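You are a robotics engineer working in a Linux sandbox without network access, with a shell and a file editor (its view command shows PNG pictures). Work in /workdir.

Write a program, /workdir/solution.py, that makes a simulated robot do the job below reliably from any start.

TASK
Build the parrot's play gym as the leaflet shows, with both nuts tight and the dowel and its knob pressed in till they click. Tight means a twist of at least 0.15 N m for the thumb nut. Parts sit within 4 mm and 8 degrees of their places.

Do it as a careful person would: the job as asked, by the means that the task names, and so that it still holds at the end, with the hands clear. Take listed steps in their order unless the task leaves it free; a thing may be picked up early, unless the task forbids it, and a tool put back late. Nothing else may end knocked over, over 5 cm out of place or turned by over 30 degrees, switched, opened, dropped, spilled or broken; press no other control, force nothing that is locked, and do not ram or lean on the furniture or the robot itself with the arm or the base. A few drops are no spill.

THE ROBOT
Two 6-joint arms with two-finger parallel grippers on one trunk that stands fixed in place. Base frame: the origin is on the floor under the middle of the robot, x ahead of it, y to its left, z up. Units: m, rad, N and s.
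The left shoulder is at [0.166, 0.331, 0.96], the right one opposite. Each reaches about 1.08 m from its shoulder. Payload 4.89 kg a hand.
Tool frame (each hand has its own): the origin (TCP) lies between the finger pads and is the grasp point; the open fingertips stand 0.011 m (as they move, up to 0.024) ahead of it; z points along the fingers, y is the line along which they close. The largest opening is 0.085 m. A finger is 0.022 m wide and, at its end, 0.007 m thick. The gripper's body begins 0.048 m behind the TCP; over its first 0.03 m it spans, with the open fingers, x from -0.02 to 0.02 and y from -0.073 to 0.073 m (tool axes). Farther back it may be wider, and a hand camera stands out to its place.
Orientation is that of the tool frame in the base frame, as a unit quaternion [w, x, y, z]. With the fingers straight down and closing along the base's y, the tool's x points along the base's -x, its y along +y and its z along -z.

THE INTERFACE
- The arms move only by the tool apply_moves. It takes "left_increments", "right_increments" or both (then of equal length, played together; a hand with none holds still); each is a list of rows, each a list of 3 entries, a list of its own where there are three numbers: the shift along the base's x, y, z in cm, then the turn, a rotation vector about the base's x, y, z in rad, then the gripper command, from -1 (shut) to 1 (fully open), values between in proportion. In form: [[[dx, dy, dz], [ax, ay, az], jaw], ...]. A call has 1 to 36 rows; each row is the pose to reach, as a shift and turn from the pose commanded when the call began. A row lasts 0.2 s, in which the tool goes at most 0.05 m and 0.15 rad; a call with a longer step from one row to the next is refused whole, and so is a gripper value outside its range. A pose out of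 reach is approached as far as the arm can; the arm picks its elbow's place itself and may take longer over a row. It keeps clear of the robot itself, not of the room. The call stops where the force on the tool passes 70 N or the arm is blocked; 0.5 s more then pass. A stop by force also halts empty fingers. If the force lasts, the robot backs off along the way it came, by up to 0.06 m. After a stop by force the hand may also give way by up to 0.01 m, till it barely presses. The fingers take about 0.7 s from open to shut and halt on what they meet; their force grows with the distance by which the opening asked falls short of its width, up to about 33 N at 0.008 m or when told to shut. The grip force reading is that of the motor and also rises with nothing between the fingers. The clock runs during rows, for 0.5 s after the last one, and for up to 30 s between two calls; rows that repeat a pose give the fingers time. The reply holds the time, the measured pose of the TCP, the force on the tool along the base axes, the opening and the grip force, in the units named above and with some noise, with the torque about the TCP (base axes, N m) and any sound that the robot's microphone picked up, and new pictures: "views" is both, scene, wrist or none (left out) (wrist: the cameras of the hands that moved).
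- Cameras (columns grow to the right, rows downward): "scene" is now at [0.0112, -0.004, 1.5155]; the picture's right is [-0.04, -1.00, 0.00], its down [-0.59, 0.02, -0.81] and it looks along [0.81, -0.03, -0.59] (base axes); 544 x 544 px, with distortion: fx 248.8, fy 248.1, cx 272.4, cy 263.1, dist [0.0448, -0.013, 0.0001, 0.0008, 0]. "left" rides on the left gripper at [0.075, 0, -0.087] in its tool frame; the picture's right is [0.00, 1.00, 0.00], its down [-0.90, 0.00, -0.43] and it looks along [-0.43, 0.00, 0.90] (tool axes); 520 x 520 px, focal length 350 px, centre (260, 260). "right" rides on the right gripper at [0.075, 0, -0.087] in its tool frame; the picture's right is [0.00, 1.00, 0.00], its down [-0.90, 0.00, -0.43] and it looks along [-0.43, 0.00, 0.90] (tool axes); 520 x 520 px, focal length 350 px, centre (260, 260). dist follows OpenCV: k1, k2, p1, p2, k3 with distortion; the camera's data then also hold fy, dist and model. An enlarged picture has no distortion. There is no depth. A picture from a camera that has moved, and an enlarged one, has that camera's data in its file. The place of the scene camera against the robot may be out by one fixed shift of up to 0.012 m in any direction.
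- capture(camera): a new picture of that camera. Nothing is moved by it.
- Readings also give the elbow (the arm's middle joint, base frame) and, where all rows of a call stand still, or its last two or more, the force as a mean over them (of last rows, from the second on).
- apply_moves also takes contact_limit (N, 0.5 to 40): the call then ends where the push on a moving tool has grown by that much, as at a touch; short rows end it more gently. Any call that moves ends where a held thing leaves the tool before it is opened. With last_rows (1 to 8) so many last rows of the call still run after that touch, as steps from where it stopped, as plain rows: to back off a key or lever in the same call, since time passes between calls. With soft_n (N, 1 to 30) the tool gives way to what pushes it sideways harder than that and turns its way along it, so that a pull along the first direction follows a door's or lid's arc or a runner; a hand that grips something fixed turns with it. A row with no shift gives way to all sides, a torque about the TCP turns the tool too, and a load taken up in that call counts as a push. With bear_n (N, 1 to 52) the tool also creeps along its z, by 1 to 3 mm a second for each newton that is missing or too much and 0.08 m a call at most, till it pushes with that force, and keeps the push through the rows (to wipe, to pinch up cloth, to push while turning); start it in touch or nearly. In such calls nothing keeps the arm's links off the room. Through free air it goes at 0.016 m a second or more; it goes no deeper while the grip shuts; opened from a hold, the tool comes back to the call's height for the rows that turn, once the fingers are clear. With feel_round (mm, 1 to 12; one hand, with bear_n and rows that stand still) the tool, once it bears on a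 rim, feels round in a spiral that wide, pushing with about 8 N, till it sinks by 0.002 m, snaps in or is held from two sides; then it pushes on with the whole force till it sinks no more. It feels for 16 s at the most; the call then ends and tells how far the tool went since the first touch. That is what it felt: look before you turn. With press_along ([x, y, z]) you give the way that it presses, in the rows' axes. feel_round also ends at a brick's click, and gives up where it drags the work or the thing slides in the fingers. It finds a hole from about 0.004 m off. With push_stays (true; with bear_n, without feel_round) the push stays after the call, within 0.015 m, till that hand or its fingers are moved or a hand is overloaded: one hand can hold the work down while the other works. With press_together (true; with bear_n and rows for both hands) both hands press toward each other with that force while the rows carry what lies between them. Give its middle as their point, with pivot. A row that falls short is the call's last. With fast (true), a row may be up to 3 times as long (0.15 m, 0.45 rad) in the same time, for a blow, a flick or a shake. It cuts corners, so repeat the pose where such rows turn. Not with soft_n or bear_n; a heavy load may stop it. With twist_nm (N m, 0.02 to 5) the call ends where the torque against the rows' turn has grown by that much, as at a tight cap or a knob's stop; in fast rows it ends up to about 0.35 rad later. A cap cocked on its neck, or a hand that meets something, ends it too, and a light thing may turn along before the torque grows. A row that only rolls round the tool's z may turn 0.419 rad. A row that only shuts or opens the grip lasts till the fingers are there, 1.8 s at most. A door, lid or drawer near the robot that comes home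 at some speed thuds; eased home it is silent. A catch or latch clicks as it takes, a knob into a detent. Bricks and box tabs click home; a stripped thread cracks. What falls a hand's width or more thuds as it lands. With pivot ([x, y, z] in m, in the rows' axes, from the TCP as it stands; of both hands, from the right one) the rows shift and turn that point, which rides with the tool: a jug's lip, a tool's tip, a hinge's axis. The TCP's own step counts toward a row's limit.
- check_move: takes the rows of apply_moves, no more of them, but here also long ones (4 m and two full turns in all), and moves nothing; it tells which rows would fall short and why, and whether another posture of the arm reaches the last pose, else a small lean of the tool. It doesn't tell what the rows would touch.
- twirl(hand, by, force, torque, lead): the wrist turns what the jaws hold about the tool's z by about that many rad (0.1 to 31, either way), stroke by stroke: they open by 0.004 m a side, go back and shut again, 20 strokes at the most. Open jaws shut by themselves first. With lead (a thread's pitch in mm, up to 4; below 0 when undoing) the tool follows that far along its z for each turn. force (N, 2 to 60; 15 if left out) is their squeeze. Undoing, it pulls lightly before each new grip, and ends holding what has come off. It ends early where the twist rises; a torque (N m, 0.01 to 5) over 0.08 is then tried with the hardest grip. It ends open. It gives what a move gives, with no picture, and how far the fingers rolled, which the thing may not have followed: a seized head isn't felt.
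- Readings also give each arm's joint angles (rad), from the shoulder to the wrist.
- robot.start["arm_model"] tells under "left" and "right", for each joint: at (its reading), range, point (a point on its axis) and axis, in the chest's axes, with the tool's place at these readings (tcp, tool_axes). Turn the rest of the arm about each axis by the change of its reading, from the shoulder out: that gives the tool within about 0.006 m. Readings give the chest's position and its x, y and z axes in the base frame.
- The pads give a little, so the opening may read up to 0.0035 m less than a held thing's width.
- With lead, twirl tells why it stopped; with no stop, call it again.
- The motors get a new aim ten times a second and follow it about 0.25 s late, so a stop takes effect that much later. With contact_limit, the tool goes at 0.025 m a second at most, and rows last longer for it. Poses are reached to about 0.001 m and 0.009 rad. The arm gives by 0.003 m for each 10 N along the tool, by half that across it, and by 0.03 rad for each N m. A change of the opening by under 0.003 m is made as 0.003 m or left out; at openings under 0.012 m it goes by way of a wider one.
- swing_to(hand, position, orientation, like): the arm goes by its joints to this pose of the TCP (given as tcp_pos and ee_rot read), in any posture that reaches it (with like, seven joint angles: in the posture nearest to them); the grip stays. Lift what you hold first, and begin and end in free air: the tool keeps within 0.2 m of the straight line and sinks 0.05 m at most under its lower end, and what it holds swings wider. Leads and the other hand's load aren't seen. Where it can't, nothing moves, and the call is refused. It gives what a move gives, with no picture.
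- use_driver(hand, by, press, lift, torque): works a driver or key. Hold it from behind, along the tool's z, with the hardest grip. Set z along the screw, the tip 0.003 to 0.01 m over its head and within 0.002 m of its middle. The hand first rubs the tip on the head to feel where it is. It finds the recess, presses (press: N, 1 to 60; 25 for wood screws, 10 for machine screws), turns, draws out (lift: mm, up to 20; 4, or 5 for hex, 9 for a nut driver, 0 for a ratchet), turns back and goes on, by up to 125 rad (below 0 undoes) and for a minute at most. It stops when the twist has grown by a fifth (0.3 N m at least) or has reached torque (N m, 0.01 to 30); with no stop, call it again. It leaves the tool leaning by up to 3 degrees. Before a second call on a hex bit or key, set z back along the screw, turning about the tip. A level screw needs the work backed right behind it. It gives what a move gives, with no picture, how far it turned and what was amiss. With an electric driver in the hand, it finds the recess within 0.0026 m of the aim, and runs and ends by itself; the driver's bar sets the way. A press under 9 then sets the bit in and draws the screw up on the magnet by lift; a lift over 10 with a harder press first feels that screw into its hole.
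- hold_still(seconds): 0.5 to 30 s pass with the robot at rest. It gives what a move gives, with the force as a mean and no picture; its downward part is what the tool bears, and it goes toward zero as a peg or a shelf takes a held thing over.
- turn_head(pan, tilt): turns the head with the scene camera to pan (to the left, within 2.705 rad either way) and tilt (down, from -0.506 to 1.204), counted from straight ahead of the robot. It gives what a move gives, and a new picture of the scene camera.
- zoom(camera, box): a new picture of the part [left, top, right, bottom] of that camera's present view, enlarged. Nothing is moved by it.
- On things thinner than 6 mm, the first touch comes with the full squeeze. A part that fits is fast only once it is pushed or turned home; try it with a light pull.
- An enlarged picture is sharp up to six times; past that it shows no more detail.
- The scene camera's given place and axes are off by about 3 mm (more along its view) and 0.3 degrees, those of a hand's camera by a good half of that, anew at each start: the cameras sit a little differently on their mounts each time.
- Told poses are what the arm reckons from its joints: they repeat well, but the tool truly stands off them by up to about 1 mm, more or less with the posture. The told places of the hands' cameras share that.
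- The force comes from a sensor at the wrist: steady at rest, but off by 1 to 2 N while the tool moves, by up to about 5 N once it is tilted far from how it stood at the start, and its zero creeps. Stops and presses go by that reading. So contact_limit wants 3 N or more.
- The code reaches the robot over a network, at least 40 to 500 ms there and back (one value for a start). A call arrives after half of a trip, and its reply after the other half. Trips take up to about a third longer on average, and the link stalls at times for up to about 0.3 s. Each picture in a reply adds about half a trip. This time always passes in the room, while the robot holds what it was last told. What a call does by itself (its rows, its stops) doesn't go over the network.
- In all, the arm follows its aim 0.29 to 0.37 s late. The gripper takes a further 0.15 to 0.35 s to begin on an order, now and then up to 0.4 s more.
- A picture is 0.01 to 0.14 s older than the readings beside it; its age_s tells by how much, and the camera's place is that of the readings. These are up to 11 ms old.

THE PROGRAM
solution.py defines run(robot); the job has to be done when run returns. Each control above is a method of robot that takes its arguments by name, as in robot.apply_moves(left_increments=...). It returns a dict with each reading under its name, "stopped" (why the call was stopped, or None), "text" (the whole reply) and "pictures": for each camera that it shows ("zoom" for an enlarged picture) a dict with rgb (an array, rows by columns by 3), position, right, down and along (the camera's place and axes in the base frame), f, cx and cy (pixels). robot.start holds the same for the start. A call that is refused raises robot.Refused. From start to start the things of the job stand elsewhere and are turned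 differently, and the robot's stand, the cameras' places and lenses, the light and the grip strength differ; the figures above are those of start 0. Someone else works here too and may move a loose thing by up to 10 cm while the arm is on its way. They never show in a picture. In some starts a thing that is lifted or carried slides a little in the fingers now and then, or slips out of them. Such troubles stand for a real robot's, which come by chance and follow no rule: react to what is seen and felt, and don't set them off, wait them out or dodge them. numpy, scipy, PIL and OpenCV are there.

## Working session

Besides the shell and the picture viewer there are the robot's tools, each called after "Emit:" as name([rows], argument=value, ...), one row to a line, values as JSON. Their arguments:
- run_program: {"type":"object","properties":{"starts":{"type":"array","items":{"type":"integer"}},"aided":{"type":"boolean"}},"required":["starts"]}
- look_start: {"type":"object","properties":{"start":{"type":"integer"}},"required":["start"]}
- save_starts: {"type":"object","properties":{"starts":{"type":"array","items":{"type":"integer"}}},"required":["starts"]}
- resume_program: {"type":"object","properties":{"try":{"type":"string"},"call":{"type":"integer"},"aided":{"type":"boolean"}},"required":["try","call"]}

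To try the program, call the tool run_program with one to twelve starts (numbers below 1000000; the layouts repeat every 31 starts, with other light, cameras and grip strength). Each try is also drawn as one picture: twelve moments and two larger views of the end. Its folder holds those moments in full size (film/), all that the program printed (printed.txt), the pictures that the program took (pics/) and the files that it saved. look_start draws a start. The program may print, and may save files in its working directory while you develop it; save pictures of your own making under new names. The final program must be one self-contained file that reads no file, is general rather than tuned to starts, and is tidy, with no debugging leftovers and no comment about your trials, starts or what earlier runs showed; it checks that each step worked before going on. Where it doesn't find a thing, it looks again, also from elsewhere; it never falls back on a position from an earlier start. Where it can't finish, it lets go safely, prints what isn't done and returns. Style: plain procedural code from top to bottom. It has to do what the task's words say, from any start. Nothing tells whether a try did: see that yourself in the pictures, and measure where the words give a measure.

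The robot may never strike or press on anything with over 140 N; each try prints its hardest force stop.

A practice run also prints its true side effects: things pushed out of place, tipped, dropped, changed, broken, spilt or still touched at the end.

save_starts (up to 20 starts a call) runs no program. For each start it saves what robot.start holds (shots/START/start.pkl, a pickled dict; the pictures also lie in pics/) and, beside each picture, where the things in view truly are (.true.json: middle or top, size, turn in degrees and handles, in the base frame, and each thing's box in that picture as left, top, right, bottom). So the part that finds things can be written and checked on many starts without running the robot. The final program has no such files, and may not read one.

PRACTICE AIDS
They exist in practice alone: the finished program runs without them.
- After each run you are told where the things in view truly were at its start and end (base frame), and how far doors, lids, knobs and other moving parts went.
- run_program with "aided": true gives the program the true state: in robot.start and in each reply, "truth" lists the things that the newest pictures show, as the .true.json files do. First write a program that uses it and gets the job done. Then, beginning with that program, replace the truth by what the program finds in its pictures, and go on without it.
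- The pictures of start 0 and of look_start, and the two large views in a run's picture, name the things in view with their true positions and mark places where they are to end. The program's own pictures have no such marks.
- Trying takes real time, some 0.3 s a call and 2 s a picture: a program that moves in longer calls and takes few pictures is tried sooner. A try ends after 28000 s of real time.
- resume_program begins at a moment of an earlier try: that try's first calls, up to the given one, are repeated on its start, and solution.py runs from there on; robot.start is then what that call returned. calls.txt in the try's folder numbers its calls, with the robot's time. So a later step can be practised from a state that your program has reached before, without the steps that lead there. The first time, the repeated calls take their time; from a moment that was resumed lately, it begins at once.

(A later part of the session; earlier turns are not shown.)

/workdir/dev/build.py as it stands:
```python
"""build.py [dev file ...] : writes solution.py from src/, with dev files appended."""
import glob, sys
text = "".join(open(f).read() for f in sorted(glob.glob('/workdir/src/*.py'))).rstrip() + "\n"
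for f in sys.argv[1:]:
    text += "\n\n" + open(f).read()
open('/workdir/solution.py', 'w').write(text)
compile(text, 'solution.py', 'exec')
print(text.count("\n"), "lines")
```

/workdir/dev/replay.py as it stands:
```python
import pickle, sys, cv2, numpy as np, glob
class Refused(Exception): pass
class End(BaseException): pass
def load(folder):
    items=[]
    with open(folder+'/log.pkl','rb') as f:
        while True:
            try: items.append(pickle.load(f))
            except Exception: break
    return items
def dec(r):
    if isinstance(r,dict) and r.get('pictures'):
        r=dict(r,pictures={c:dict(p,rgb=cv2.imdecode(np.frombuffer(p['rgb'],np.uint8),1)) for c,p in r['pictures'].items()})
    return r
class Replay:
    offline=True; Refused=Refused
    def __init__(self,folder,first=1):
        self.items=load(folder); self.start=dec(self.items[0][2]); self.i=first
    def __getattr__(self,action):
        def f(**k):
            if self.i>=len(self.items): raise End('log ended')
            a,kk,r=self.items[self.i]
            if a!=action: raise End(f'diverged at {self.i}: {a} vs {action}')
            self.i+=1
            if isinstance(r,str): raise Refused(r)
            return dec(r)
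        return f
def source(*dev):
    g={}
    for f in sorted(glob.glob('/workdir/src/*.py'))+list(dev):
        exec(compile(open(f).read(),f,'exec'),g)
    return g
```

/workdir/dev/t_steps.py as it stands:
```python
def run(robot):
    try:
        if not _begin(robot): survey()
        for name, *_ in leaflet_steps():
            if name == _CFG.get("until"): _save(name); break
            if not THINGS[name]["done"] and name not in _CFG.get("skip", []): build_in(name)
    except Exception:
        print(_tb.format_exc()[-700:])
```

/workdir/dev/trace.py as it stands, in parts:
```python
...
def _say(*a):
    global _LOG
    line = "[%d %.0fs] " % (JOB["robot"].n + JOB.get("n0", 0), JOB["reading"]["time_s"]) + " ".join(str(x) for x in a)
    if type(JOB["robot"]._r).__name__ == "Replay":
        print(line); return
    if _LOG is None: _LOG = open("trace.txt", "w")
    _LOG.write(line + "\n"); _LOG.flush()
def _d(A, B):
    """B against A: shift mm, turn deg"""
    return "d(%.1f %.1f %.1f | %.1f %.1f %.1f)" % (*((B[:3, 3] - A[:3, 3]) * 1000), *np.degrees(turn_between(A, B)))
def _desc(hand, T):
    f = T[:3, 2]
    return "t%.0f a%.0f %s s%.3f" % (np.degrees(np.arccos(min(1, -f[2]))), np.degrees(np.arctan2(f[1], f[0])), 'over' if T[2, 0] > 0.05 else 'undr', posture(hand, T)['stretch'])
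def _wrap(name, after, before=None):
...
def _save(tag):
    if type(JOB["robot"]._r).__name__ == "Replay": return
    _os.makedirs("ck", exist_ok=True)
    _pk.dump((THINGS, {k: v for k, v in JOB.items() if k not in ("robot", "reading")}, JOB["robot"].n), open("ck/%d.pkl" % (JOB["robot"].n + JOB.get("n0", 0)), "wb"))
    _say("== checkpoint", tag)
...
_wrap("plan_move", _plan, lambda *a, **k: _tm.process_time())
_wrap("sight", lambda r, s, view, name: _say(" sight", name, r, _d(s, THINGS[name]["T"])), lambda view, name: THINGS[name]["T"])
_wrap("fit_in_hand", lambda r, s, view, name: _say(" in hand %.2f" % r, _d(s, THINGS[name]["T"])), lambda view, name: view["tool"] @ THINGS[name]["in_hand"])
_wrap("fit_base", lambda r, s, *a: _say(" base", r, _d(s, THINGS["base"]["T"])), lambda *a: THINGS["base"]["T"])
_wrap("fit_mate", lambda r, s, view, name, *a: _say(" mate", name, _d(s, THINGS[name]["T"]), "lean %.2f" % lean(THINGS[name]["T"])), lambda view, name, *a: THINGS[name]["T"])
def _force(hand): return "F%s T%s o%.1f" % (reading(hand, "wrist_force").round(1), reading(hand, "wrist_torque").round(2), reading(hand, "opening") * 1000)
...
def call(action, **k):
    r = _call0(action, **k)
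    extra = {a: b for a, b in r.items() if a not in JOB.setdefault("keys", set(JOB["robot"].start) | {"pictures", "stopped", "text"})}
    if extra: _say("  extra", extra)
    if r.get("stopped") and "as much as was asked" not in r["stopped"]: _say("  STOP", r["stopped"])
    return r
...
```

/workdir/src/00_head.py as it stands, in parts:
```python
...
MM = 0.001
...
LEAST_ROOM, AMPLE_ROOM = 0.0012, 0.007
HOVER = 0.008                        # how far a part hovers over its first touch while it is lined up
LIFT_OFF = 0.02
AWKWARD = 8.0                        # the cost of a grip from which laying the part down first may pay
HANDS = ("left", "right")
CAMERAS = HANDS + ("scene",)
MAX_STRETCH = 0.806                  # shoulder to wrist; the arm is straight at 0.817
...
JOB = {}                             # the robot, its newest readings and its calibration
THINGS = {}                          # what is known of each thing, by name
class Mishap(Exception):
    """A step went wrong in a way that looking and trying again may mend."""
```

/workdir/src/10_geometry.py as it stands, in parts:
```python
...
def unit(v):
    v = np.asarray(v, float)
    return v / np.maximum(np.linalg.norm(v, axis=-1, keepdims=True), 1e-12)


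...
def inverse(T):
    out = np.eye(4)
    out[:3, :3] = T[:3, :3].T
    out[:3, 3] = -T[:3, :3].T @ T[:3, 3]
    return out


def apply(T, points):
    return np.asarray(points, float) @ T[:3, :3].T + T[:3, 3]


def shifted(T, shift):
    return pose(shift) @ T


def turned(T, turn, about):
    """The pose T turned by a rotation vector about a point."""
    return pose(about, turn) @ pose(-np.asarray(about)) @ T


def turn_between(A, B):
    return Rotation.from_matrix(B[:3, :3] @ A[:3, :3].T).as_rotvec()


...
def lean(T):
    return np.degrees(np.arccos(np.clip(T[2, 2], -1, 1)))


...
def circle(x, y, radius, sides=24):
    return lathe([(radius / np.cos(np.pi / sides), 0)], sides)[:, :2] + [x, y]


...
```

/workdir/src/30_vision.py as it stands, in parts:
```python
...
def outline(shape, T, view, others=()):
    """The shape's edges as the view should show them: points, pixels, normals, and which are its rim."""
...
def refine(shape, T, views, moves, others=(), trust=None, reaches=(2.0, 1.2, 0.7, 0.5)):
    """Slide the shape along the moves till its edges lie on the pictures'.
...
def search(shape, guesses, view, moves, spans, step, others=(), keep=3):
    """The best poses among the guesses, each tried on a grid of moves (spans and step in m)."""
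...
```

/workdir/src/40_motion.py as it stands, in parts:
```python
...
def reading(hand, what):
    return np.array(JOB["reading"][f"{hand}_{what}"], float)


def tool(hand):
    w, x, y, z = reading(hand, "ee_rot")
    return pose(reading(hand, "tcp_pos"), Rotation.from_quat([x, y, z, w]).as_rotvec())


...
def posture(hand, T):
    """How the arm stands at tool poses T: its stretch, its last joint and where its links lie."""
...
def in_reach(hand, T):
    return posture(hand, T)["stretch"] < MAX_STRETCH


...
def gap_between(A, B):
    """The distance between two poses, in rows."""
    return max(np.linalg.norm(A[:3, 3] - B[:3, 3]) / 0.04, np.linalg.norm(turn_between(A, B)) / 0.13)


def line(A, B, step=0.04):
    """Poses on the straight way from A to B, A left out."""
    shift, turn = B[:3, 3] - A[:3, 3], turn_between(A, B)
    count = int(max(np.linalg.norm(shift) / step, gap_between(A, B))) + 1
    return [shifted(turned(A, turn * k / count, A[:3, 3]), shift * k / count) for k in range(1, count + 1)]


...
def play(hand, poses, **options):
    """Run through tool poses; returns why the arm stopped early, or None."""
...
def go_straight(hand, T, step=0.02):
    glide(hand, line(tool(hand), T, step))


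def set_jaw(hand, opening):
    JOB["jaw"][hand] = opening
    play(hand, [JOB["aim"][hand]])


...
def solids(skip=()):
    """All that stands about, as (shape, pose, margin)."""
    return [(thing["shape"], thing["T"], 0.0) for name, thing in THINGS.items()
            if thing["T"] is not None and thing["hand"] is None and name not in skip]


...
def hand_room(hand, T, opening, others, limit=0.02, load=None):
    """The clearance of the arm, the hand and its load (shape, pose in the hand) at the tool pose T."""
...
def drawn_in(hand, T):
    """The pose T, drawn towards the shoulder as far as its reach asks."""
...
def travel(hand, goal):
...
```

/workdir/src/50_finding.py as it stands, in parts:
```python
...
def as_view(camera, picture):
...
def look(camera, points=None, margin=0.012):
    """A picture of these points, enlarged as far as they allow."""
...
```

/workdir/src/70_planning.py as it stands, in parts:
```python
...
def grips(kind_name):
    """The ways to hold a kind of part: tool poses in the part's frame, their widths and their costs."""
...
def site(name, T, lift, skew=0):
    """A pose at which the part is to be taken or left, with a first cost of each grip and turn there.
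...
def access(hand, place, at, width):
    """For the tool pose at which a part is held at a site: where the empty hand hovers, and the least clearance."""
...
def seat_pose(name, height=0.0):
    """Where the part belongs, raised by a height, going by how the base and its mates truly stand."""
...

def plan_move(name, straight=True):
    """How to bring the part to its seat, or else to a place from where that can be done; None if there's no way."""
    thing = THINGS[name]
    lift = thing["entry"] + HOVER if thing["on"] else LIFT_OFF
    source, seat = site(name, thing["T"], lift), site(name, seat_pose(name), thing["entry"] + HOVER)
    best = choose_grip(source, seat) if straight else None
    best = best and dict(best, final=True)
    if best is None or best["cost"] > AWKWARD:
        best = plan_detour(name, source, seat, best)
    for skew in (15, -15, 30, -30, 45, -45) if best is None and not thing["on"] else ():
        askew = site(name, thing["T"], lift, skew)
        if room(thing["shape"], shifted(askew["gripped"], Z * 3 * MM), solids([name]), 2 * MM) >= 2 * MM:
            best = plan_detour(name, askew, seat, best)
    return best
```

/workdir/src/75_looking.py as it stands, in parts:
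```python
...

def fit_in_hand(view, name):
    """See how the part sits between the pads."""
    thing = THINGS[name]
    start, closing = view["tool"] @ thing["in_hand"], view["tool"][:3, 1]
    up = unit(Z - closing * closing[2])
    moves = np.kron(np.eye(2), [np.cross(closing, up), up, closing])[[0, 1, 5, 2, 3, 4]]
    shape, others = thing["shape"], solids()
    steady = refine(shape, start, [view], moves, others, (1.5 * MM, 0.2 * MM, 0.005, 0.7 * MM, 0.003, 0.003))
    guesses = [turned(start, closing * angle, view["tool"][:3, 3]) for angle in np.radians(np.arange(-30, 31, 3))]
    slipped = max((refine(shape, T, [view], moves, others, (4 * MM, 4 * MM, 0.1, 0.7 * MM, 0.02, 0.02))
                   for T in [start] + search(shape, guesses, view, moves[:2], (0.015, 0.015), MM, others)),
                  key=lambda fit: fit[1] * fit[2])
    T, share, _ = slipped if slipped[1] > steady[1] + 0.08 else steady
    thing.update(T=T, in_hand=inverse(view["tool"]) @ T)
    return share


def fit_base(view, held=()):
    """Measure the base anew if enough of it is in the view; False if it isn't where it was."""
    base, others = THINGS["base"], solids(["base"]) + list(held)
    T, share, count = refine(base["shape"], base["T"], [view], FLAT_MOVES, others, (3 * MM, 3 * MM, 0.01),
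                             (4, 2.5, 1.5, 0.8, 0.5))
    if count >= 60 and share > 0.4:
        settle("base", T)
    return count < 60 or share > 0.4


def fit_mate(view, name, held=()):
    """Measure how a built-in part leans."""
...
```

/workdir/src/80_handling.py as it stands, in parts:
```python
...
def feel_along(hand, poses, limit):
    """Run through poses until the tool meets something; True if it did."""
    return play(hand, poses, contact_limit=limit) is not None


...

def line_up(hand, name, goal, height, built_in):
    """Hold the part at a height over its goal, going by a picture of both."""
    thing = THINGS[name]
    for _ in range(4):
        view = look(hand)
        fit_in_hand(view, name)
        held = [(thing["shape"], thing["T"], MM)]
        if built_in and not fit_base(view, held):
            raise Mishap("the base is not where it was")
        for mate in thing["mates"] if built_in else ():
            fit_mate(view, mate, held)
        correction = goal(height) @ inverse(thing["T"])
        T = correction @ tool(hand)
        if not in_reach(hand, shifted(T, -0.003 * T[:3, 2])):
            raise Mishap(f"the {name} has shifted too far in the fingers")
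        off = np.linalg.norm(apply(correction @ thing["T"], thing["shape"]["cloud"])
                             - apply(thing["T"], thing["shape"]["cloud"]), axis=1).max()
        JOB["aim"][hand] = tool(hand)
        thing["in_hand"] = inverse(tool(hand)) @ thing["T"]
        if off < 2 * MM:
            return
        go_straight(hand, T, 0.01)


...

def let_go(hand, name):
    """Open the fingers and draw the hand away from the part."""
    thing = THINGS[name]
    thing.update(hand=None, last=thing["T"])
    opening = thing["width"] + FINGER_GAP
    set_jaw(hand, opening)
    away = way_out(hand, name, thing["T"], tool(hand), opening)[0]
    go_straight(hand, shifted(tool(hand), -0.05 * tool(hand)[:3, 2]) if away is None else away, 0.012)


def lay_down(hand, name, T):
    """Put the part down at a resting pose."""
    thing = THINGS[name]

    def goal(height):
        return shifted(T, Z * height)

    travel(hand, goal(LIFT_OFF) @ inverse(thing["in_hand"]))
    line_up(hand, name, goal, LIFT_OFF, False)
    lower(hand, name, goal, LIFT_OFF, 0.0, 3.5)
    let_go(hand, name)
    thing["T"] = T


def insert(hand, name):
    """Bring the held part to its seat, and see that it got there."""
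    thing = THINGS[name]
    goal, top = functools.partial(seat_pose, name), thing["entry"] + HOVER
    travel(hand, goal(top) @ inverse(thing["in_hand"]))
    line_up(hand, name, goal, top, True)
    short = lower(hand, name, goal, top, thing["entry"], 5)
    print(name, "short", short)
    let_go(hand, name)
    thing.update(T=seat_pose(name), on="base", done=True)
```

```bash
cd /workdir && cat > dev/ev_hand.py <<'E'
import sys; sys.path.insert(0,'dev')
from replay import *
import json
g={'_CFG':{}}
for f in sorted(glob.glob('/workdir/src/*.py'))+['dev/rec.py','dev/trace.py']: exec(compile(open(f).read(),f,'exec'),g)
globals().update({k:v for k,v in g.items() if not k.startswith('__')})
it=load('runs/011_start0')
things,job,n=pickle.load(open('runs/011_start0/ck/28.pkl','rb'))
THINGS.update(things); JOB.update(job)
JOB['reading']=it[33][2]
t=THINGS['right post']
t['T']=shifted(t['T'],[-0.001,-0.0003,0])
t.update(hand='left',in_hand=inverse(tool('left'))@t['T'])
ims=[]
for i in (36,40,42):
    JOB['reading']=it[i-1][2]
    v=as_view('left',dec(it[i][2])['pictures']['left'])
    start=v['tool']@t['in_hand']; closing=v['tool'][:3,1]; up=unit(Z-closing*closing[2])
    moves = np.kron(np.eye(2), [np.cross(closing, up), up, closing])[[0, 1, 5, 2, 3, 4]]
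    res=[]
    for a in np.radians(np.arange(-9,10,3)):
        for dz in np.arange(-24,5,4)*MM:
            T0=shifted(turned(start,closing*a,v['tool'][:3,3]),up*dz)
            T,sh,c=refine(t['shape'],T0,[v],moves,solids(),(4*MM,4*MM,0.1,0.7*MM,0.02,0.02))
            D=inverse(v['tool'])@T@inverse(t['in_hand'])
            res.append((round(sh*c),round(sh,2),_d(start,T),((T@inverse(start)@v['tool']-v['tool'])[:3,3]*1000).round(1),T))
    res.sort(key=lambda r:-r[0])
    print(i)
    for r in res[:7]: print('  ',r[:4])
    im=cv2.resize(v['rgb'][...,::-1].copy(),None,fx=2,fy=2,interpolation=cv2.INTER_CUBIC)
    for p in outline(t['shape'],res[0][4],v,solids())['pixels']: cv2.circle(im,tuple(np.round((p*2+0.5)*16).astype(int)),14,(255,0,255),-1,cv2.LINE_AA,4)
    ims.append(im[::-1,::-1][:900,320:720])
cv2.imwrite('dev/a.png',np.hstack(ims))
E
python dev/ev_hand.py
```

```text
36
   (56, np.float64(0.85), 'd(1.1 -0.5 -22.2 | -0.3 2.9 0.0)', array([  4.6,  -0.1, -21.4]))
   (52, np.float64(0.78), 'd(-6.4 -1.2 -19.0 | -0.6 6.3 0.1)', array([  1.3,  -0.4, -17.6]))
   (50, np.float64(0.85), 'd(7.5 -0.4 -21.5 | -0.2 -7.1 0.0)', array([ -0.9,  -0.2, -24.1]))
   (50, np.float64(0.81), 'd(1.1 -0.5 -21.5 | -0.1 -0.4 0.2)', array([  0.6,  -0.5, -21.6]))
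   (50, np.float64(0.75), 'd(-2.6 -0.9 -6.7 | -0.3 2.8 0.2)', array([ 0.8, -0.5, -6. ]))
   (50, np.float64(0.75), 'd(-6.7 -1.2 -18.8 | -0.6 6.8 0.1)', array([  1.6,  -0.4, -17.3]))
   (49, np.float64(0.78), 'd(-0.7 -0.8 -15.8 | -0.3 0.8 0.1)', array([  0.3,  -0.6, -15.5]))
40
   (66, np.float64(0.89), 'd(-3.7 -0.6 -14.6 | 0.1 4.3 0.2)', array([  1.4,  -0.7, -13.1]))
   (65, np.float64(0.76), 'd(-3.0 -0.5 -29.1 | 0.2 3.5 0.2)', array([  1.1,  -0.8, -27.9]))
   (65, np.float64(0.88), 'd(-2.9 -0.6 -15.3 | 0.0 4.0 0.2)', array([  2. ,  -0.7, -13.9]))
   (64, np.float64(0.86), 'd(-3.0 -0.6 -15.1 | 0.1 3.7 0.2)', array([  1.4,  -0.7, -13.8]))
   (63, np.float64(0.85), 'd(-2.2 -0.6 -15.8 | 0.1 3.0 0.2)', array([  1.3,  -0.8, -14.7]))
   (63, np.float64(0.85), 'd(-2.2 -0.6 -15.8 | 0.0 3.5 0.2)', array([  2. ,  -0.7, -14.6]))
   (57, np.float64(0.7), 'd(-1.5 -0.6 -25.7 | 0.1 2.4 0.2)', array([  1.3,  -0.8, -24.8]))
42
   (70, np.float64(0.95), 'd(-2.9 -0.5 -15.2 | -0.0 3.8 0.2)', array([  1.6,  -0.6, -13.9]))
   (68, np.float64(0.93), 'd(-2.6 -0.5 -15.5 | -0.1 2.6 0.2)', array([  0.5,  -0.5, -14.6]))
   (68, np.float64(0.93), 'd(-2.4 -0.5 -15.6 | -0.0 3.2 0.2)', array([  1.4,  -0.6, -14.5]))
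   (68, np.float64(0.92), 'd(-3.1 -0.5 -15.1 | 0.0 3.4 0.2)', array([  1. ,  -0.6, -13.8]))
   (67, np.float64(0.83), 'd(-1.2 -0.4 -25.3 | 0.1 1.8 0.2)', array([  1. ,  -0.6, -24.7]))
   (67, np.float64(0.91), 'd(-3.9 -0.5 -14.3 | -0.0 4.1 0.2)', array([  1. ,  -0.6, -12.9]))
   (67, np.float64(0.91), 'd(-3.9 -0.5 -14.3 | -0.0 4.6 0.2)', array([  1.6,  -0.5, -12.7]))
```

View /workdir/dev/a.png

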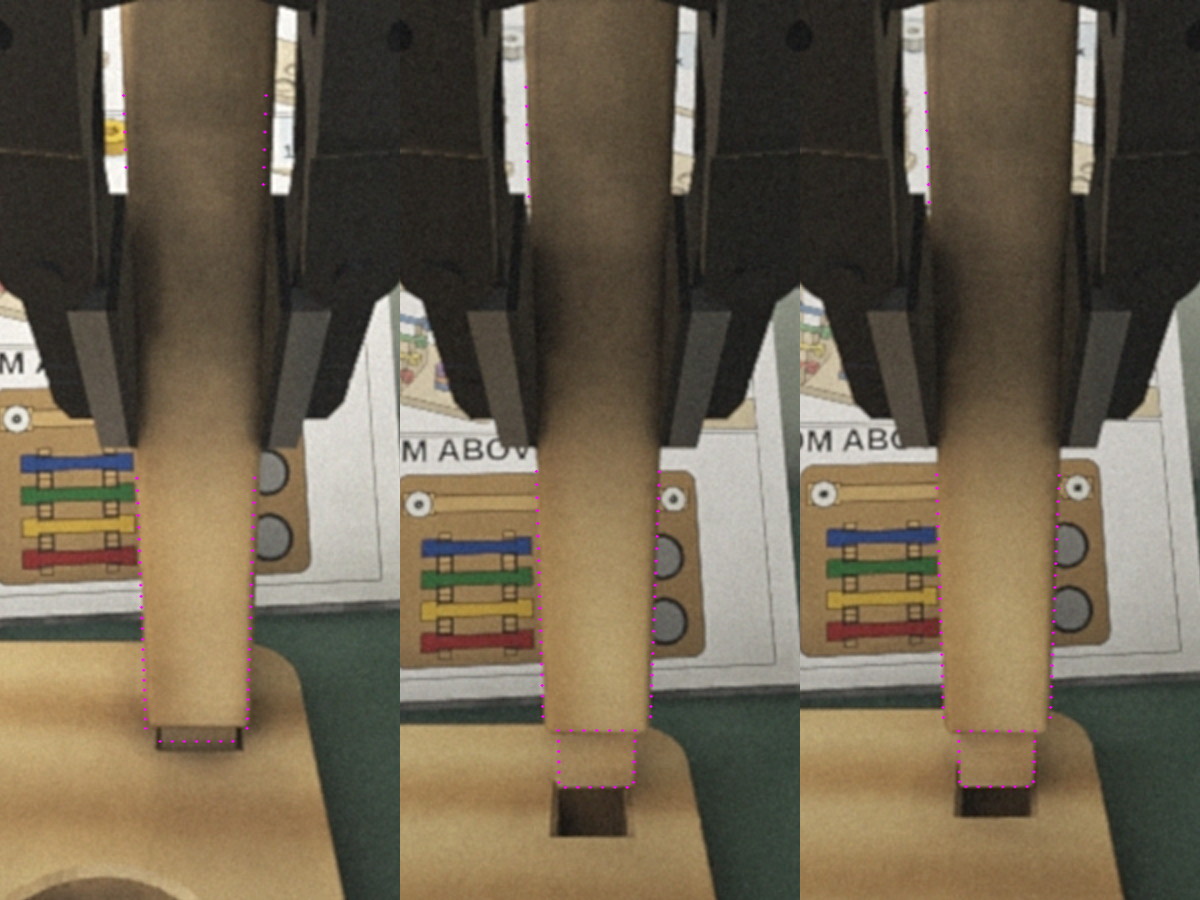

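```bash
cd /workdir && python - <<'E'
import re
p='src/75_looking.py'; s=open(p).read()
a=s.index('def fit_in_hand'); b=s.index('def fit_base')
s=s[:a]+'''def fit_in_hand(view, name):
    """See how the part sits between the pads: as it was taken, slid down, or swung round as well."""
    thing, others = THINGS[name], solids()
    start, closing = view["tool"] @ thing["in_hand"], view["tool"][:3, 1]
    up = unit(Z - closing * closing[2])
    moves = np.kron(np.eye(2), [np.cross(closing, up), up, closing])[[0, 1, 5, 2, 3, 4]]

    def best_fit(guesses, trust):
        fits = [refine(thing["shape"], T, [view], moves, others, trust) for T in guesses]
        return max([(share * count / (count + 5), T) for T, share, count in fits] + [(0.0, start)], key=lambda fit: fit[0])

    lowered = [shifted(start, -up * drop) for drop in np.arange(0.002, 0.032, 0.0025)]
    fits = [best_fit([start], (1.2 * MM, 0.2 * MM, 0.003, 0.7 * MM, 0.003, 0.003)),
            best_fit(lowered, (0.5 * MM, 2 * MM, 0.002, 0.7 * MM, 0.003, 0.003))]
    if max(share for share, _ in fits) < 0.85:
        swung = [turned(T, closing * angle, view["tool"][:3, 3])
                 for T in [start] + lowered[1::3] for angle in np.radians(np.arange(-45, 46, 3))]
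        fits.append(best_fit(search(thing["shape"], swung, view, moves[:2], (0.006, 0.004), MM, others, 8),
                             (4 * MM, 4 * MM, 0.05, 0.7 * MM, 0.02, 0.02)))
    JOB["fits"] = fits
    share, T = fits[np.argmax([share - doubt for (share, _), doubt in zip(fits, (0, 0.06, 0.16))])]
    thing.update(T=T, in_hand=inverse(view["tool"]) @ T)
    return share


'''+s[b:]
open(p,'w').write(s)

p='src/80_handling.py'; s=open(p).read()
a=s.index('def line_up'); b=s.index('def let_go')
s=s[:a]+'''def size_up(hand, name, built_in):
    """Measure the held part, and what it is to go onto, in one picture."""
    thing, view = THINGS[name], look(hand)
    fit_in_hand(view, name)
    held = [(thing["shape"], thing["T"], MM)]
    if built_in and not fit_base(view, held):
        raise Mishap("the base is not where it was")
    for mate in thing["mates"] if built_in else ():
        fit_mate(view, mate, held)


def line_up(hand, name, goal, height, built_in):
    """Carry the part to a height over its goal, with a look on the way in case it has slid down."""
    thing = THINGS[name]
    travel(hand, drawn_in(hand, goal(height + SLIDE) @ inverse(thing["in_hand"])))
    size_up(hand, name, built_in)
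    for _ in range(3):
        T = goal(height) @ inverse(thing["in_hand"])
        if not in_reach(hand, shifted(T, -0.003 * T[:3, 2])):
            raise Mishap(f"the {name} has shifted too far in the fingers")
        over = shifted(T, Z * max(0.0, tool(hand)[2, 3] - T[2, 3]) / 2)
        if feel_along(hand, line(tool(hand), over, 0.005) + line(over, T, 0.005) + [T], 6):
            go_straight(hand, shifted(tool(hand), Z * 0.015))
        size_up(hand, name, built_in)
        cloud = thing["shape"]["cloud"]
        if np.linalg.norm(apply(goal(height), cloud) - apply(thing["T"], cloud), axis=1).max() < 2 * MM:
            return
    raise Mishap(f"the {name} cannot be lined up")


def lower(hand, name, goal, top, entry, limit):
    """Lower the part towards its goal until it meets something; returns how far it stays short."""
    thing, heights, height = THINGS[name], [top, top], top
    while height > -4 * MM:
        height -= 1.3 * MM if height < 6 * MM or -5 * MM < height - entry < 3 * MM else 3.5 * MM
        heights.append(height)
    feel_along(hand, [goal(height) @ inverse(thing["in_hand"]) for height in heights], limit)
    return thing["T"][2, 3] - goal(0.0)[2, 3]


'''+s[b:]
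s=s.replace('''    travel(hand, goal(LIFT_OFF) @ inverse(thing["in_hand"]))
    line_up(hand, name, goal, LIFT_OFF, False)
    lower(hand, name, goal, LIFT_OFF, 0.0, 3.5)''','''    line_up(hand, name, goal, HOVER, False)
    lower(hand, name, goal, HOVER, 0.0, 3.5)''')
s=s.replace('''    travel(hand, goal(top) @ inverse(thing["in_hand"]))
''','').replace('''    print(name, "short", short)
''','')
open(p,'w').write(s)
p='src/00_head.py'; s=open(p).read()
s=s.replace("LIFT_OFF = 0.02\n","LIFT_OFF = 0.02\nSLIDE = 0.02                         # how far a part may have slid down in the fingers unnoticed\n")
open(p,'w').write(s)

p='dev/trace.py'; s=open(p).read()
s=s.replace('''_wrap("fit_in_hand", lambda r, s, view, name: _say(" in hand %.2f" % r, _d(s, THINGS[name]["T"])), lambda view, name: view["tool"] @ THINGS[name]["in_hand"])''',
'''_NM = {'base': 'play gym base', 'post': 'perch post', 'perch': 'long perch', 'side': 'ladder side', 'cup': 'feed cup', 'nut': 'thumb nut'}
def _true(name):
    """believed less true (aided tries)"""
    t = THINGS[name]
    if not JOB.get("truth") or t["T"] is None: return ""
    c = [u for u in JOB["truth"] if u["name"] == _NM.get(t["kind"]) or (t["kind"] not in _NM and (t["colour"] in u["name"] or t["kind"] in ("dowel", "knob")) and (t["kind"] in u["name"] or t["kind"] == "hexagon"))]
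    if not c: return "true?"
    m = apply(t["T"], t["shape"]["middle"])
    u = min(c, key=lambda u: np.linalg.norm(m - u["centre"]))
    return "ERR(%.1f %.1f %.1f t%s)" % (*((m - u["centre"]) * 1000), u["tilt"])
_wrap("fit_in_hand", lambda r, s, view, name: _say(" in hand", " ".join("%.2f" % f[0] for f in JOB["fits"]), _d(s, THINGS[name]["T"]), _true(name)), lambda view, name: view["tool"] @ THINGS[name]["in_hand"])''')
s=s.replace('''_d(s, THINGS[name]["T"])), lambda view, name: THINGS[name]["T"])
_NM''','''_d(s, THINGS[name]["T"]), _true(name)), lambda view, name: THINGS[name]["T"])
_NM''')
s=s.replace('''_say(" base", r, _d(s, THINGS["base"]["T"]))''','''(not r or gap_between(s, THINGS["base"]["T"]) > 0.02) and _say(" base", r, _d(s, THINGS["base"]["T"]), _true("base"))''')
s=s.replace('''_say(" mate", name, _d(s, THINGS[name]["T"]), "lean %.2f" % lean(THINGS[name]["T"]))''','''s is not THINGS[name]["T"] and _say(" mate", name, _d(s, THINGS[name]["T"]), "lean %.2f" % lean(THINGS[name]["T"]))''')
a=s.index('    extra = {'); b=s.index('    if r.get("stopped")')
s=s[:a]+'''    if r.get("truth"): JOB["truth"] = r["truth"]["things"] if isinstance(r["truth"], dict) else r["truth"]
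    extra = [l for l in r.get("text", "").split("\\n") if not l.startswith(("left_", "right_", "time_s", "chest", "head pan", "taken", "left joints", "right joints", "truth")) and "as much as was asked" not in l and l != r.get("stopped")]
    if extra and action not in ("capture", "zoom", "turn_head"): _say("  text:", " / ".join(extra)[:300])
'''+s[b:]
open(p,'w').write(s)
E
cat > dev/t_nut.py <<'E'
def stroke_plan(name):
    place = site(name, seat_pose(name), 0.008)
    own, widths = grips("nut")[2], grips("nut")[1]
    res = []
    for hand in HANDS:
        ok = place["costs"][hand] < np.inf
        worth = ok.sum(1).clip(0, 12) - own - np.where(ok, place["costs"][hand], 0).sum(1) / np.maximum(ok.sum(1), 1)
        for g in np.argsort(-worth)[:4]:
            if ok[g].any():
                free = [k for k in np.flatnonzero(ok[g]) if access(hand, place, place["at"][g, k], widths[g])[0] is not None]
                print(hand, g, round(worth[g], 1), _desc(hand, place["at"][g, ok[g].argmax()]), np.flatnonzero(ok[g]), np.array(free), (grips("nut")[0][g][:3, 3] * 1000).round())
E
cat > dev/x.py <<'E'
import sys; sys.path.insert(0,'dev')
from replay import *
def env(ck,*dev):
    g={'_CFG':{}}
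    for f in sorted(glob.glob('/workdir/src/*.py'))+['dev/rec.py','dev/trace.py',*dev]: exec(compile(open(f).read(),f,'exec'),g)
    things,job,n=pickle.load(open(ck,'rb'))
    folder=ck.split('/ck/')[0]; it=load(folder)
    for t in things.values():
        if t['kind'] in g['shapes'](): t['shape']=g['shapes']()[t['kind']]
    g['THINGS'].update(things); g['JOB'].update(job)
    g['JOB']['reading']=next(r for a,k,r in it[n::-1] if isinstance(r,dict) and 'left_tcp_pos' in r)
    g['JOB']['robot']=g['_Rec'](Replay(folder,n+1)); g['JOB']['n0']=job.get('n0',0)+n
    g['it']=it
    return g
E
python - <<'E'
import sys; sys.path.insert(0,'dev')
from x import *
g=env('runs/011_start0/ck/69.pkl','dev/t_nut.py')
for n in('left nut','right nut'):
    g['plan_move'](n); g['stroke_plan'](n)
E
```

```text
[69 164s] plan left nut right c4.9 t30 a-1 undr s0.780 -> t30 a15 undr s0.484 STAGE(675.0 -75.0 740.2 y0.0 l0.0) grip [-3. -1. 30.] (1s)
left 187 8.0 t60 a1 undr s0.647 [ 0  1  2  3  4 18 19 20 21 22 23] [ 0  1  2  3  4 19 20 21 22 23] [-11.   0.  24.]
left 186 7.9 t60 a1 undr s0.646 [ 0  1  2  3  4 18 19 20 21 22 23] [ 0  1  2  3  4 19 20 21 22 23] [-13.   0.  25.]
left 216 7.8 t40 a1 undr s0.688 [ 0  1  2  3  4 19 20 21 22 23] [ 0  1  2  3  4 19 20 21 22 23] [-7.  0. 29.]
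left 185 7.7 t60 a1 undr s0.644 [ 0  1  2  3  4 18 19 20 21 22 23] [ 0  1  2  3  4 19 20 21 22 23] [-14.   0.  26.]
[69 164s] plan right nut right c3.2 t30 a-14 undr s0.553 -> t30 a1 undr s0.774  grip [-4.  0. 31.] (0s)
left 187 4.0 t60 a1 undr s0.770 [ 0  1 19 20 21 22 23] [ 0  1 19 20 21 22 23] [-11.   0.  24.]
left 186 3.9 t60 a1 undr s0.769 [ 0  1 19 20 21 22 23] [ 0  1 19 20 21 22 23] [-13.   0.  25.]
left 185 3.6 t60 a1 undr s0.768 [ 0  1 19 20 21 22 23] [ 0  1 19 20 21 22 23] [-14.   0.  26.]
left 173 2.6 t70 a1 undr s0.772 [ 0 19 20 21 22 23] [ 0 19 20 21 22 23] [-10.   0.  21.]
right 216 5.7 t40 a1 undr s0.742 [ 0  1  2  3  4  5 22 23] [ 0  1  2  3  4  5 22 23] [-7.  0. 29.]
right 217 5.6 t40 a1 undr s0.743 [ 0  1  2  3  4  5 22 23] [ 0  1  2  3  4  5 22 23] [-5.  0. 27.]
right 202 5.5 t50 a1 undr s0.719 [ 0  1  2  3  4  5 22 23] [ 0  1  2  3  4  5 22 23] [-8.  0. 26.]
right 215 5.5 t40 a1 undr s0.741 [ 0  1  2  3  4  5 22 23] [ 0  1  2  3  4  5 22 23] [-8.  0. 30.]
```

```bash
cd /workdir && python - <<'E'
p='src/70_planning.py'; s=open(p).read()
s=s.replace('''def plan_move(name, straight=True):''','''def seat_site(name):
    """The part's seat as a site; a nut's grip has to leave the arm a good swing clockwise."""
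    seat = site(name, seat_pose(name), THINGS[name]["entry"] + HOVER)
    for costs in seat["costs"].values() if THINGS[name]["kind"] == "nut" else ():
        ahead = np.cumprod([np.roll(costs < np.inf, k, axis=1) for k in range(8)], axis=0).sum(0)
        costs[:] = np.where(ahead > 3, 0.5 * costs + 0.6 * (8 - ahead), np.inf)
    return seat


def plan_move(name, straight=True):''')
s=s.replace('''site(name, thing["T"], lift), site(name, seat_pose(name), thing["entry"] + HOVER)''','''site(name, thing["T"], lift), seat_site(name)''')
open(p,'w').write(s)
E
cat > dev/t_nut.py <<'E'
def swing_limits(hand, name, T, opening):
    """How far (rad) the tool can swing about the nut's axis from the pose T, clockwise and back."""
    others, axis, limits = solids([name]), seat_pose(name)[:3, 3], []
    for way in (-1, 1):
        angle = 0.0
        while angle < 1.4 + (way < 0):
            U = turned(T, way * (angle + 0.06) * Z, axis)
            if posture(hand, U)["stretch"] > MAX_STRETCH - 0.008 or hand_room(hand, U, opening, others, 2 * MM) < LEAST_ROOM:
                break
            angle += 0.06
        limits.append(way * angle)
    return limits
def arc(T, axis, a, b, step=0.12):
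    return [turned(T, angle * Z, axis) for angle in np.linspace(a, b, int(abs(b - a) / step) + 2)[1:]]
def insert(hand, name):
    thing = THINGS[name]
    goal, top = functools.partial(seat_pose, name), thing["entry"] + HOVER
    line_up(hand, name, goal, top, True)
    short = lower(hand, name, goal, top, thing["entry"], 4)
    _save("nut on stud")
    axis, T, opening = seat_pose(name)[:3, 3], tool(hand), thing["width"] + 0.008
    lo, hi = swing_limits(hand, name, T, opening)
    _say("limits", lo, hi)
    a, total = 0.0, 0.0
    for k in range(24):
        t0 = reading(hand, "wrist_torque")[2]
        stop = play(hand, arc(T, axis, a, lo), twist_nm=0.25)
        now = turn_between(T, tool(hand))[2]
        total += a - now
        _say(" stroke", k, "%.2f turns" % (total / 2 / np.pi), _force(hand), "t0", t0)
        thing["hand"] = None
        set_jaw(hand, opening)
        play(hand, arc(T, axis, now, hi))
        if k % 3 == 0 or stop:
            look(hand); _say("  ", _true(name), [u for u in JOB.get("truth", []) if u["name"] == "thumb nut" and u["centre"][2] > 0.9] if k == 0 or stop else "")
        if k == 0:
            T = shifted(T, -Z * max(0, short - 0.002))
            lo, hi2 = swing_limits(hand, name, T, opening)
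            play(hand, [turned(T, hi * Z, axis)])
        if stop: break
        set_jaw(hand, 0.0); a = hi
    let_go(hand, name)
    thing.update(T=seat_pose(name), on="base", done=True)
_wrap("insert", None)
E
echo '{"until":"left ladder side","skip":["left nut"],"load":"/workdir/runs/011_start0/ck/69.pkl"}' > dev/cfg.json
python dev/build.py dev/rec.py dev/trace.py dev/t_nut.py dev/t_steps.py; python - <<'E'
import sys; sys.path.insert(0,'dev')
from x import *
g=env('runs/011_start0/ck/69.pkl','dev/t_nut.py')
for n in('left nut','right nut'):
    p=g['plan_move'](n)
print(g['swing_limits'](p['hand'],n,p['leave'],0.036))
E
```

```text
1828 lines
[69 164s] plan left nut right c5.4 t30 a-1 undr s0.780 -> t30 a15 undr s0.484 STAGE(675.0 -75.0 740.2 y0.0 l0.0) grip [-3. -1. 30.] (1s)
[69 164s] plan right nut right c4.0 t40 a-14 undr s0.531 -> t40 a76 undr s0.794  grip [-2. -7. 29.] (0s)
[-1.8600000000000012, 0.0]
```

Emit:
resume_program(try="011_start0", call=69, aided=true)

```text
start 0: the program ran to its end; ended at 455 s after 106 calls; force stops 0; side effects: none; picture: runs/012_start0/film.png
truly, at the start (base frame, m): play gym base middle [0.889, 0.073, 0.752], turned -90.0 degrees; perch post middle [0.86, 0.479, 0.841], turned -94.0 degrees; perch post middle [0.934, 0.474, 0.841], turned -94.0 degrees; long perch middle [0.67, 0.01, 0.749], turned -84.0 degrees; ladder side middle [0.891, 0.421, 0.814], turned -94.0 degrees; ladder side middle [0.887, 0.367, 0.814], turned -94.0 degrees; red rung middle [0.671, 0.272, 0.749], turned -95.0 degrees; yellow rung middle [0.738, 0.44, 0.749], turned -31.0 degrees; green rung middle [0.765, 0.314, 0.749], turned -103.0 degrees; blue rung middle [1.026, 0.389, 0.749], turned -122.0 degrees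; blue chew block middle [0.764, -0.171, 0.749], turned 35.0 degrees; orange chew wheel middle [0.96, -0.388, 0.748], turned -40.0 degrees; purple chew block middle [0.873, -0.13, 0.749], turned -68.0 degrees; yellow chew wheel middle [0.692, -0.246, 0.748], turned -127.0 degrees; red chew block middle [0.694, -0.418, 0.749], turned -127.0 degrees; feed cup middle [0.845, -0.255, 0.758], turned 152.0 degrees
truly, at the end (base frame, m): play gym base middle [0.891, 0.073, 0.752], turned -89.0 degrees; perch post middle [0.961, -0.061, 0.844], turned -88.0 degrees; perch post middle [0.957, 0.209, 0.844], turned -89.0 degrees; long perch middle [0.959, 0.074, 0.924], turned -89.0 degrees; ladder side middle [0.891, 0.421, 0.814], turned -94.0 degrees; ladder side middle [0.887, 0.367, 0.814], turned -94.0 degrees; red rung middle [0.671, 0.272, 0.749], turned -95.0 degrees; yellow rung middle [0.738, 0.44, 0.749], turned -31.0 degrees; green rung middle [0.765, 0.314, 0.749], turned -103.0 degrees; blue rung middle [1.026, 0.389, 0.749], turned -122.0 degrees; blue chew block middle [0.764, -0.171, 0.749], turned 35.0 degrees; orange chew wheel middle [0.96, -0.388, 0.748], turned -40.0 degrees; purple chew block middle [0.873, -0.13, 0.749], turned -68.0 degrees; yellow chew wheel middle [0.692, -0.246, 0.748], turned -127.0 degrees; feed cup middle [0.845, -0.255, 0.758], turned 152.0 degrees; feed cup middle [0.754, -0.323, 0.758], turned 122.0 degrees
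```

```bash
cd /workdir && cut -c1-330 runs/012_start0/trace.txt; cat runs/012_start0/printed.txt | head -30; ls runs/012_start0/pics | tr '\n' ' '
```

```text
[69 164s] == checkpoint right nut
[69 164s] plan right nut right c4.0 t40 a-14 undr s0.531 -> t40 a76 undr s0.794  grip [-2. -7. 29.] (0s)
[72 173s]  sight right nut True d(0.9 -0.4 0.0 | 0.0 0.0 0.0) true?
[76 182s]  take True F[ 1.2  0.  -2.3] T[-0.07 -0.05 -0.05] o27.1
[78 186s]  in hand 0.83 0.38 0.85 d(0.2 0.4 0.1 | 0.0 -0.0 -0.0) true?
[78 186s]  base True d(-0.2 -0.8 0.0 | 0.0 0.0 0.1) ERR(-0.3 -0.6 0.7 t0)
[78 186s]  mate right post d(0.1 0.0 0.0 | -0.0 0.1 -0.0) lean 0.13
[80 190s]  in hand 0.85 0.44 0.89 d(0.2 0.1 0.0 | 0.0 -0.0 -0.0) true?
[80 190s]  mate right post d(0.1 0.1 0.0 | -0.0 -0.0 -0.0) lean 0.12
[81 194s]  lower short 5.8 dF [-0.6  0.1  1. ] stopped
[81 194s] == checkpoint nut on stud
[81 194s] limits -1.8600000000000012 0.0
[82 199s]  stroke 0 0.30 turns F[ 1.1  0.5 -0.9] T[-0.14  0.02 -0.06] o26.4 t0 -0.11
[85 204s]    true? []
[88 213s]  stroke 1 0.59 turns F[ 0.6  1.1 -1.6] T[-0.23 -0.06 -0.09] o28.1 t0 -0.08
[92 225s]  stroke 2 0.89 turns F[0.1 0.8 0.2] T[-0.23  0.07 -0.09] o27.1 t0 -0.06
[96 237s]  stroke 3 1.18 turns F[ 0.8  0.4 -1.6] T[-0.19  0.02 -0.06] o26.8 t0 -0.06
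[99 243s]    true? 
[101 250s]  stroke 4 1.48 turns F[ 0.4  0.8 -1.3] T[-0.22  0.13 -0.1 ] o28.1 t0 -0.07
[105 262s]  stroke 5 1.77 turns F[0.8 0.4 0.8] T[-0.21 -0.01 -0.07] o26.8 t0 -0.08
[109 275s]  stroke 6 2.07 turns F[ 0.8  0.9 -1.4] T[-0.21 -0.1  -0.08] o27.1 t0 -0.08
[112 280s]    true? 
[114 288s]  stroke 7 2.37 turns F[ 0.3  0.5 -1.4] T[-0.2   0.03 -0.06] o28.1 t0 -0.1
[118 301s]  stroke 8 2.66 turns F[ 1.   0.  -1.7] T[-0.13 -0.02 -0.04] o26.0 t0 -0.06
[122 313s]  stroke 9 2.96 turns F[ 0.9  0.2 -1.2] T[-0.11 -0.05 -0.02] o27.6 t0 -0.06
[125 319s]    true? 
[127 326s]  stroke 10 3.25 turns F[ 0.9  0.9 -1. ] T[-0.18 -0.03 -0.07] o27.6 t0 -0.1
[131 338s]  stroke 11 3.55 turns F[ 0.7  0.6 -0.6] T[-0.17  0.1  -0.09] o26.0 t0 -0.05
[135 350s]  stroke 12 3.84 turns F[ 0.9  0.7 -1.6] T[-0.21 -0.01 -0.06] o28.1 t0 0.0
[138 356s]    true? 
[140 363s]  stroke 13 4.14 turns F[ 1.   0.8 -1.5] T[-0.23 -0.04 -0.09] o27.1 t0 -0.07
[144 375s]  stroke 14 4.44 turns F[ 1.4  0.6 -1.1] T[-0.13  0.   -0.09] o26.0 t0 -0.08
[148 387s]  stroke 15 4.73 turns F[ 0.7  1.3 -1.1] T[-0.26 -0.04 -0.12] o28.1 t0 -0.08
[151 393s]    true? 
[153 400s]  stroke 16 5.03 turns F[ 0.4  0.5 -1. ] T[-0.23  0.07 -0.08] o27.1 t0 -0.07
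[157 412s]  stroke 17 5.32 turns F[ 1.   0.9 -1. ] T[-0.11 -0.03 -0.09] o26.0 t0 -0.09
[161 424s]  stroke 18 5.62 turns F[ 1.   1.1 -1.3] T[-0.18 -0.04 -0.1 ] o28.1 t0 -0.06
[164 429s]    true? 
[166 436s]  stroke 19 5.92 turns F[ 0.3  1.  -1.3] T[-0.25  0.01 -0.09] o27.1 t0 -0.08
[170 447s]   STOP stopped in row 10 (right hand): the torque grew by the amount asked; the commanded pose is now the measured one
[170 447s]  stroke 20 6.09 turns F[ 0.7 -0.2 -1.3] T[ 0.   -0.02  0.02] o26.0 t0 -0.08
[173 452s]    true? []
[175 455s] == checkpoint left ladder side
095_right.json 095_right.png 102_right.json 102_right.png 104_right.json 104_right.png 110_right.json 110_right.png 127_right.json 127_right.png 143_right.json 143_right.png 158_right.json 158_right.png 173_right.json 173_right.png 188_right.json 188_right.png 202_right.json 202_right.png 212_right.json 212_right.png 
```

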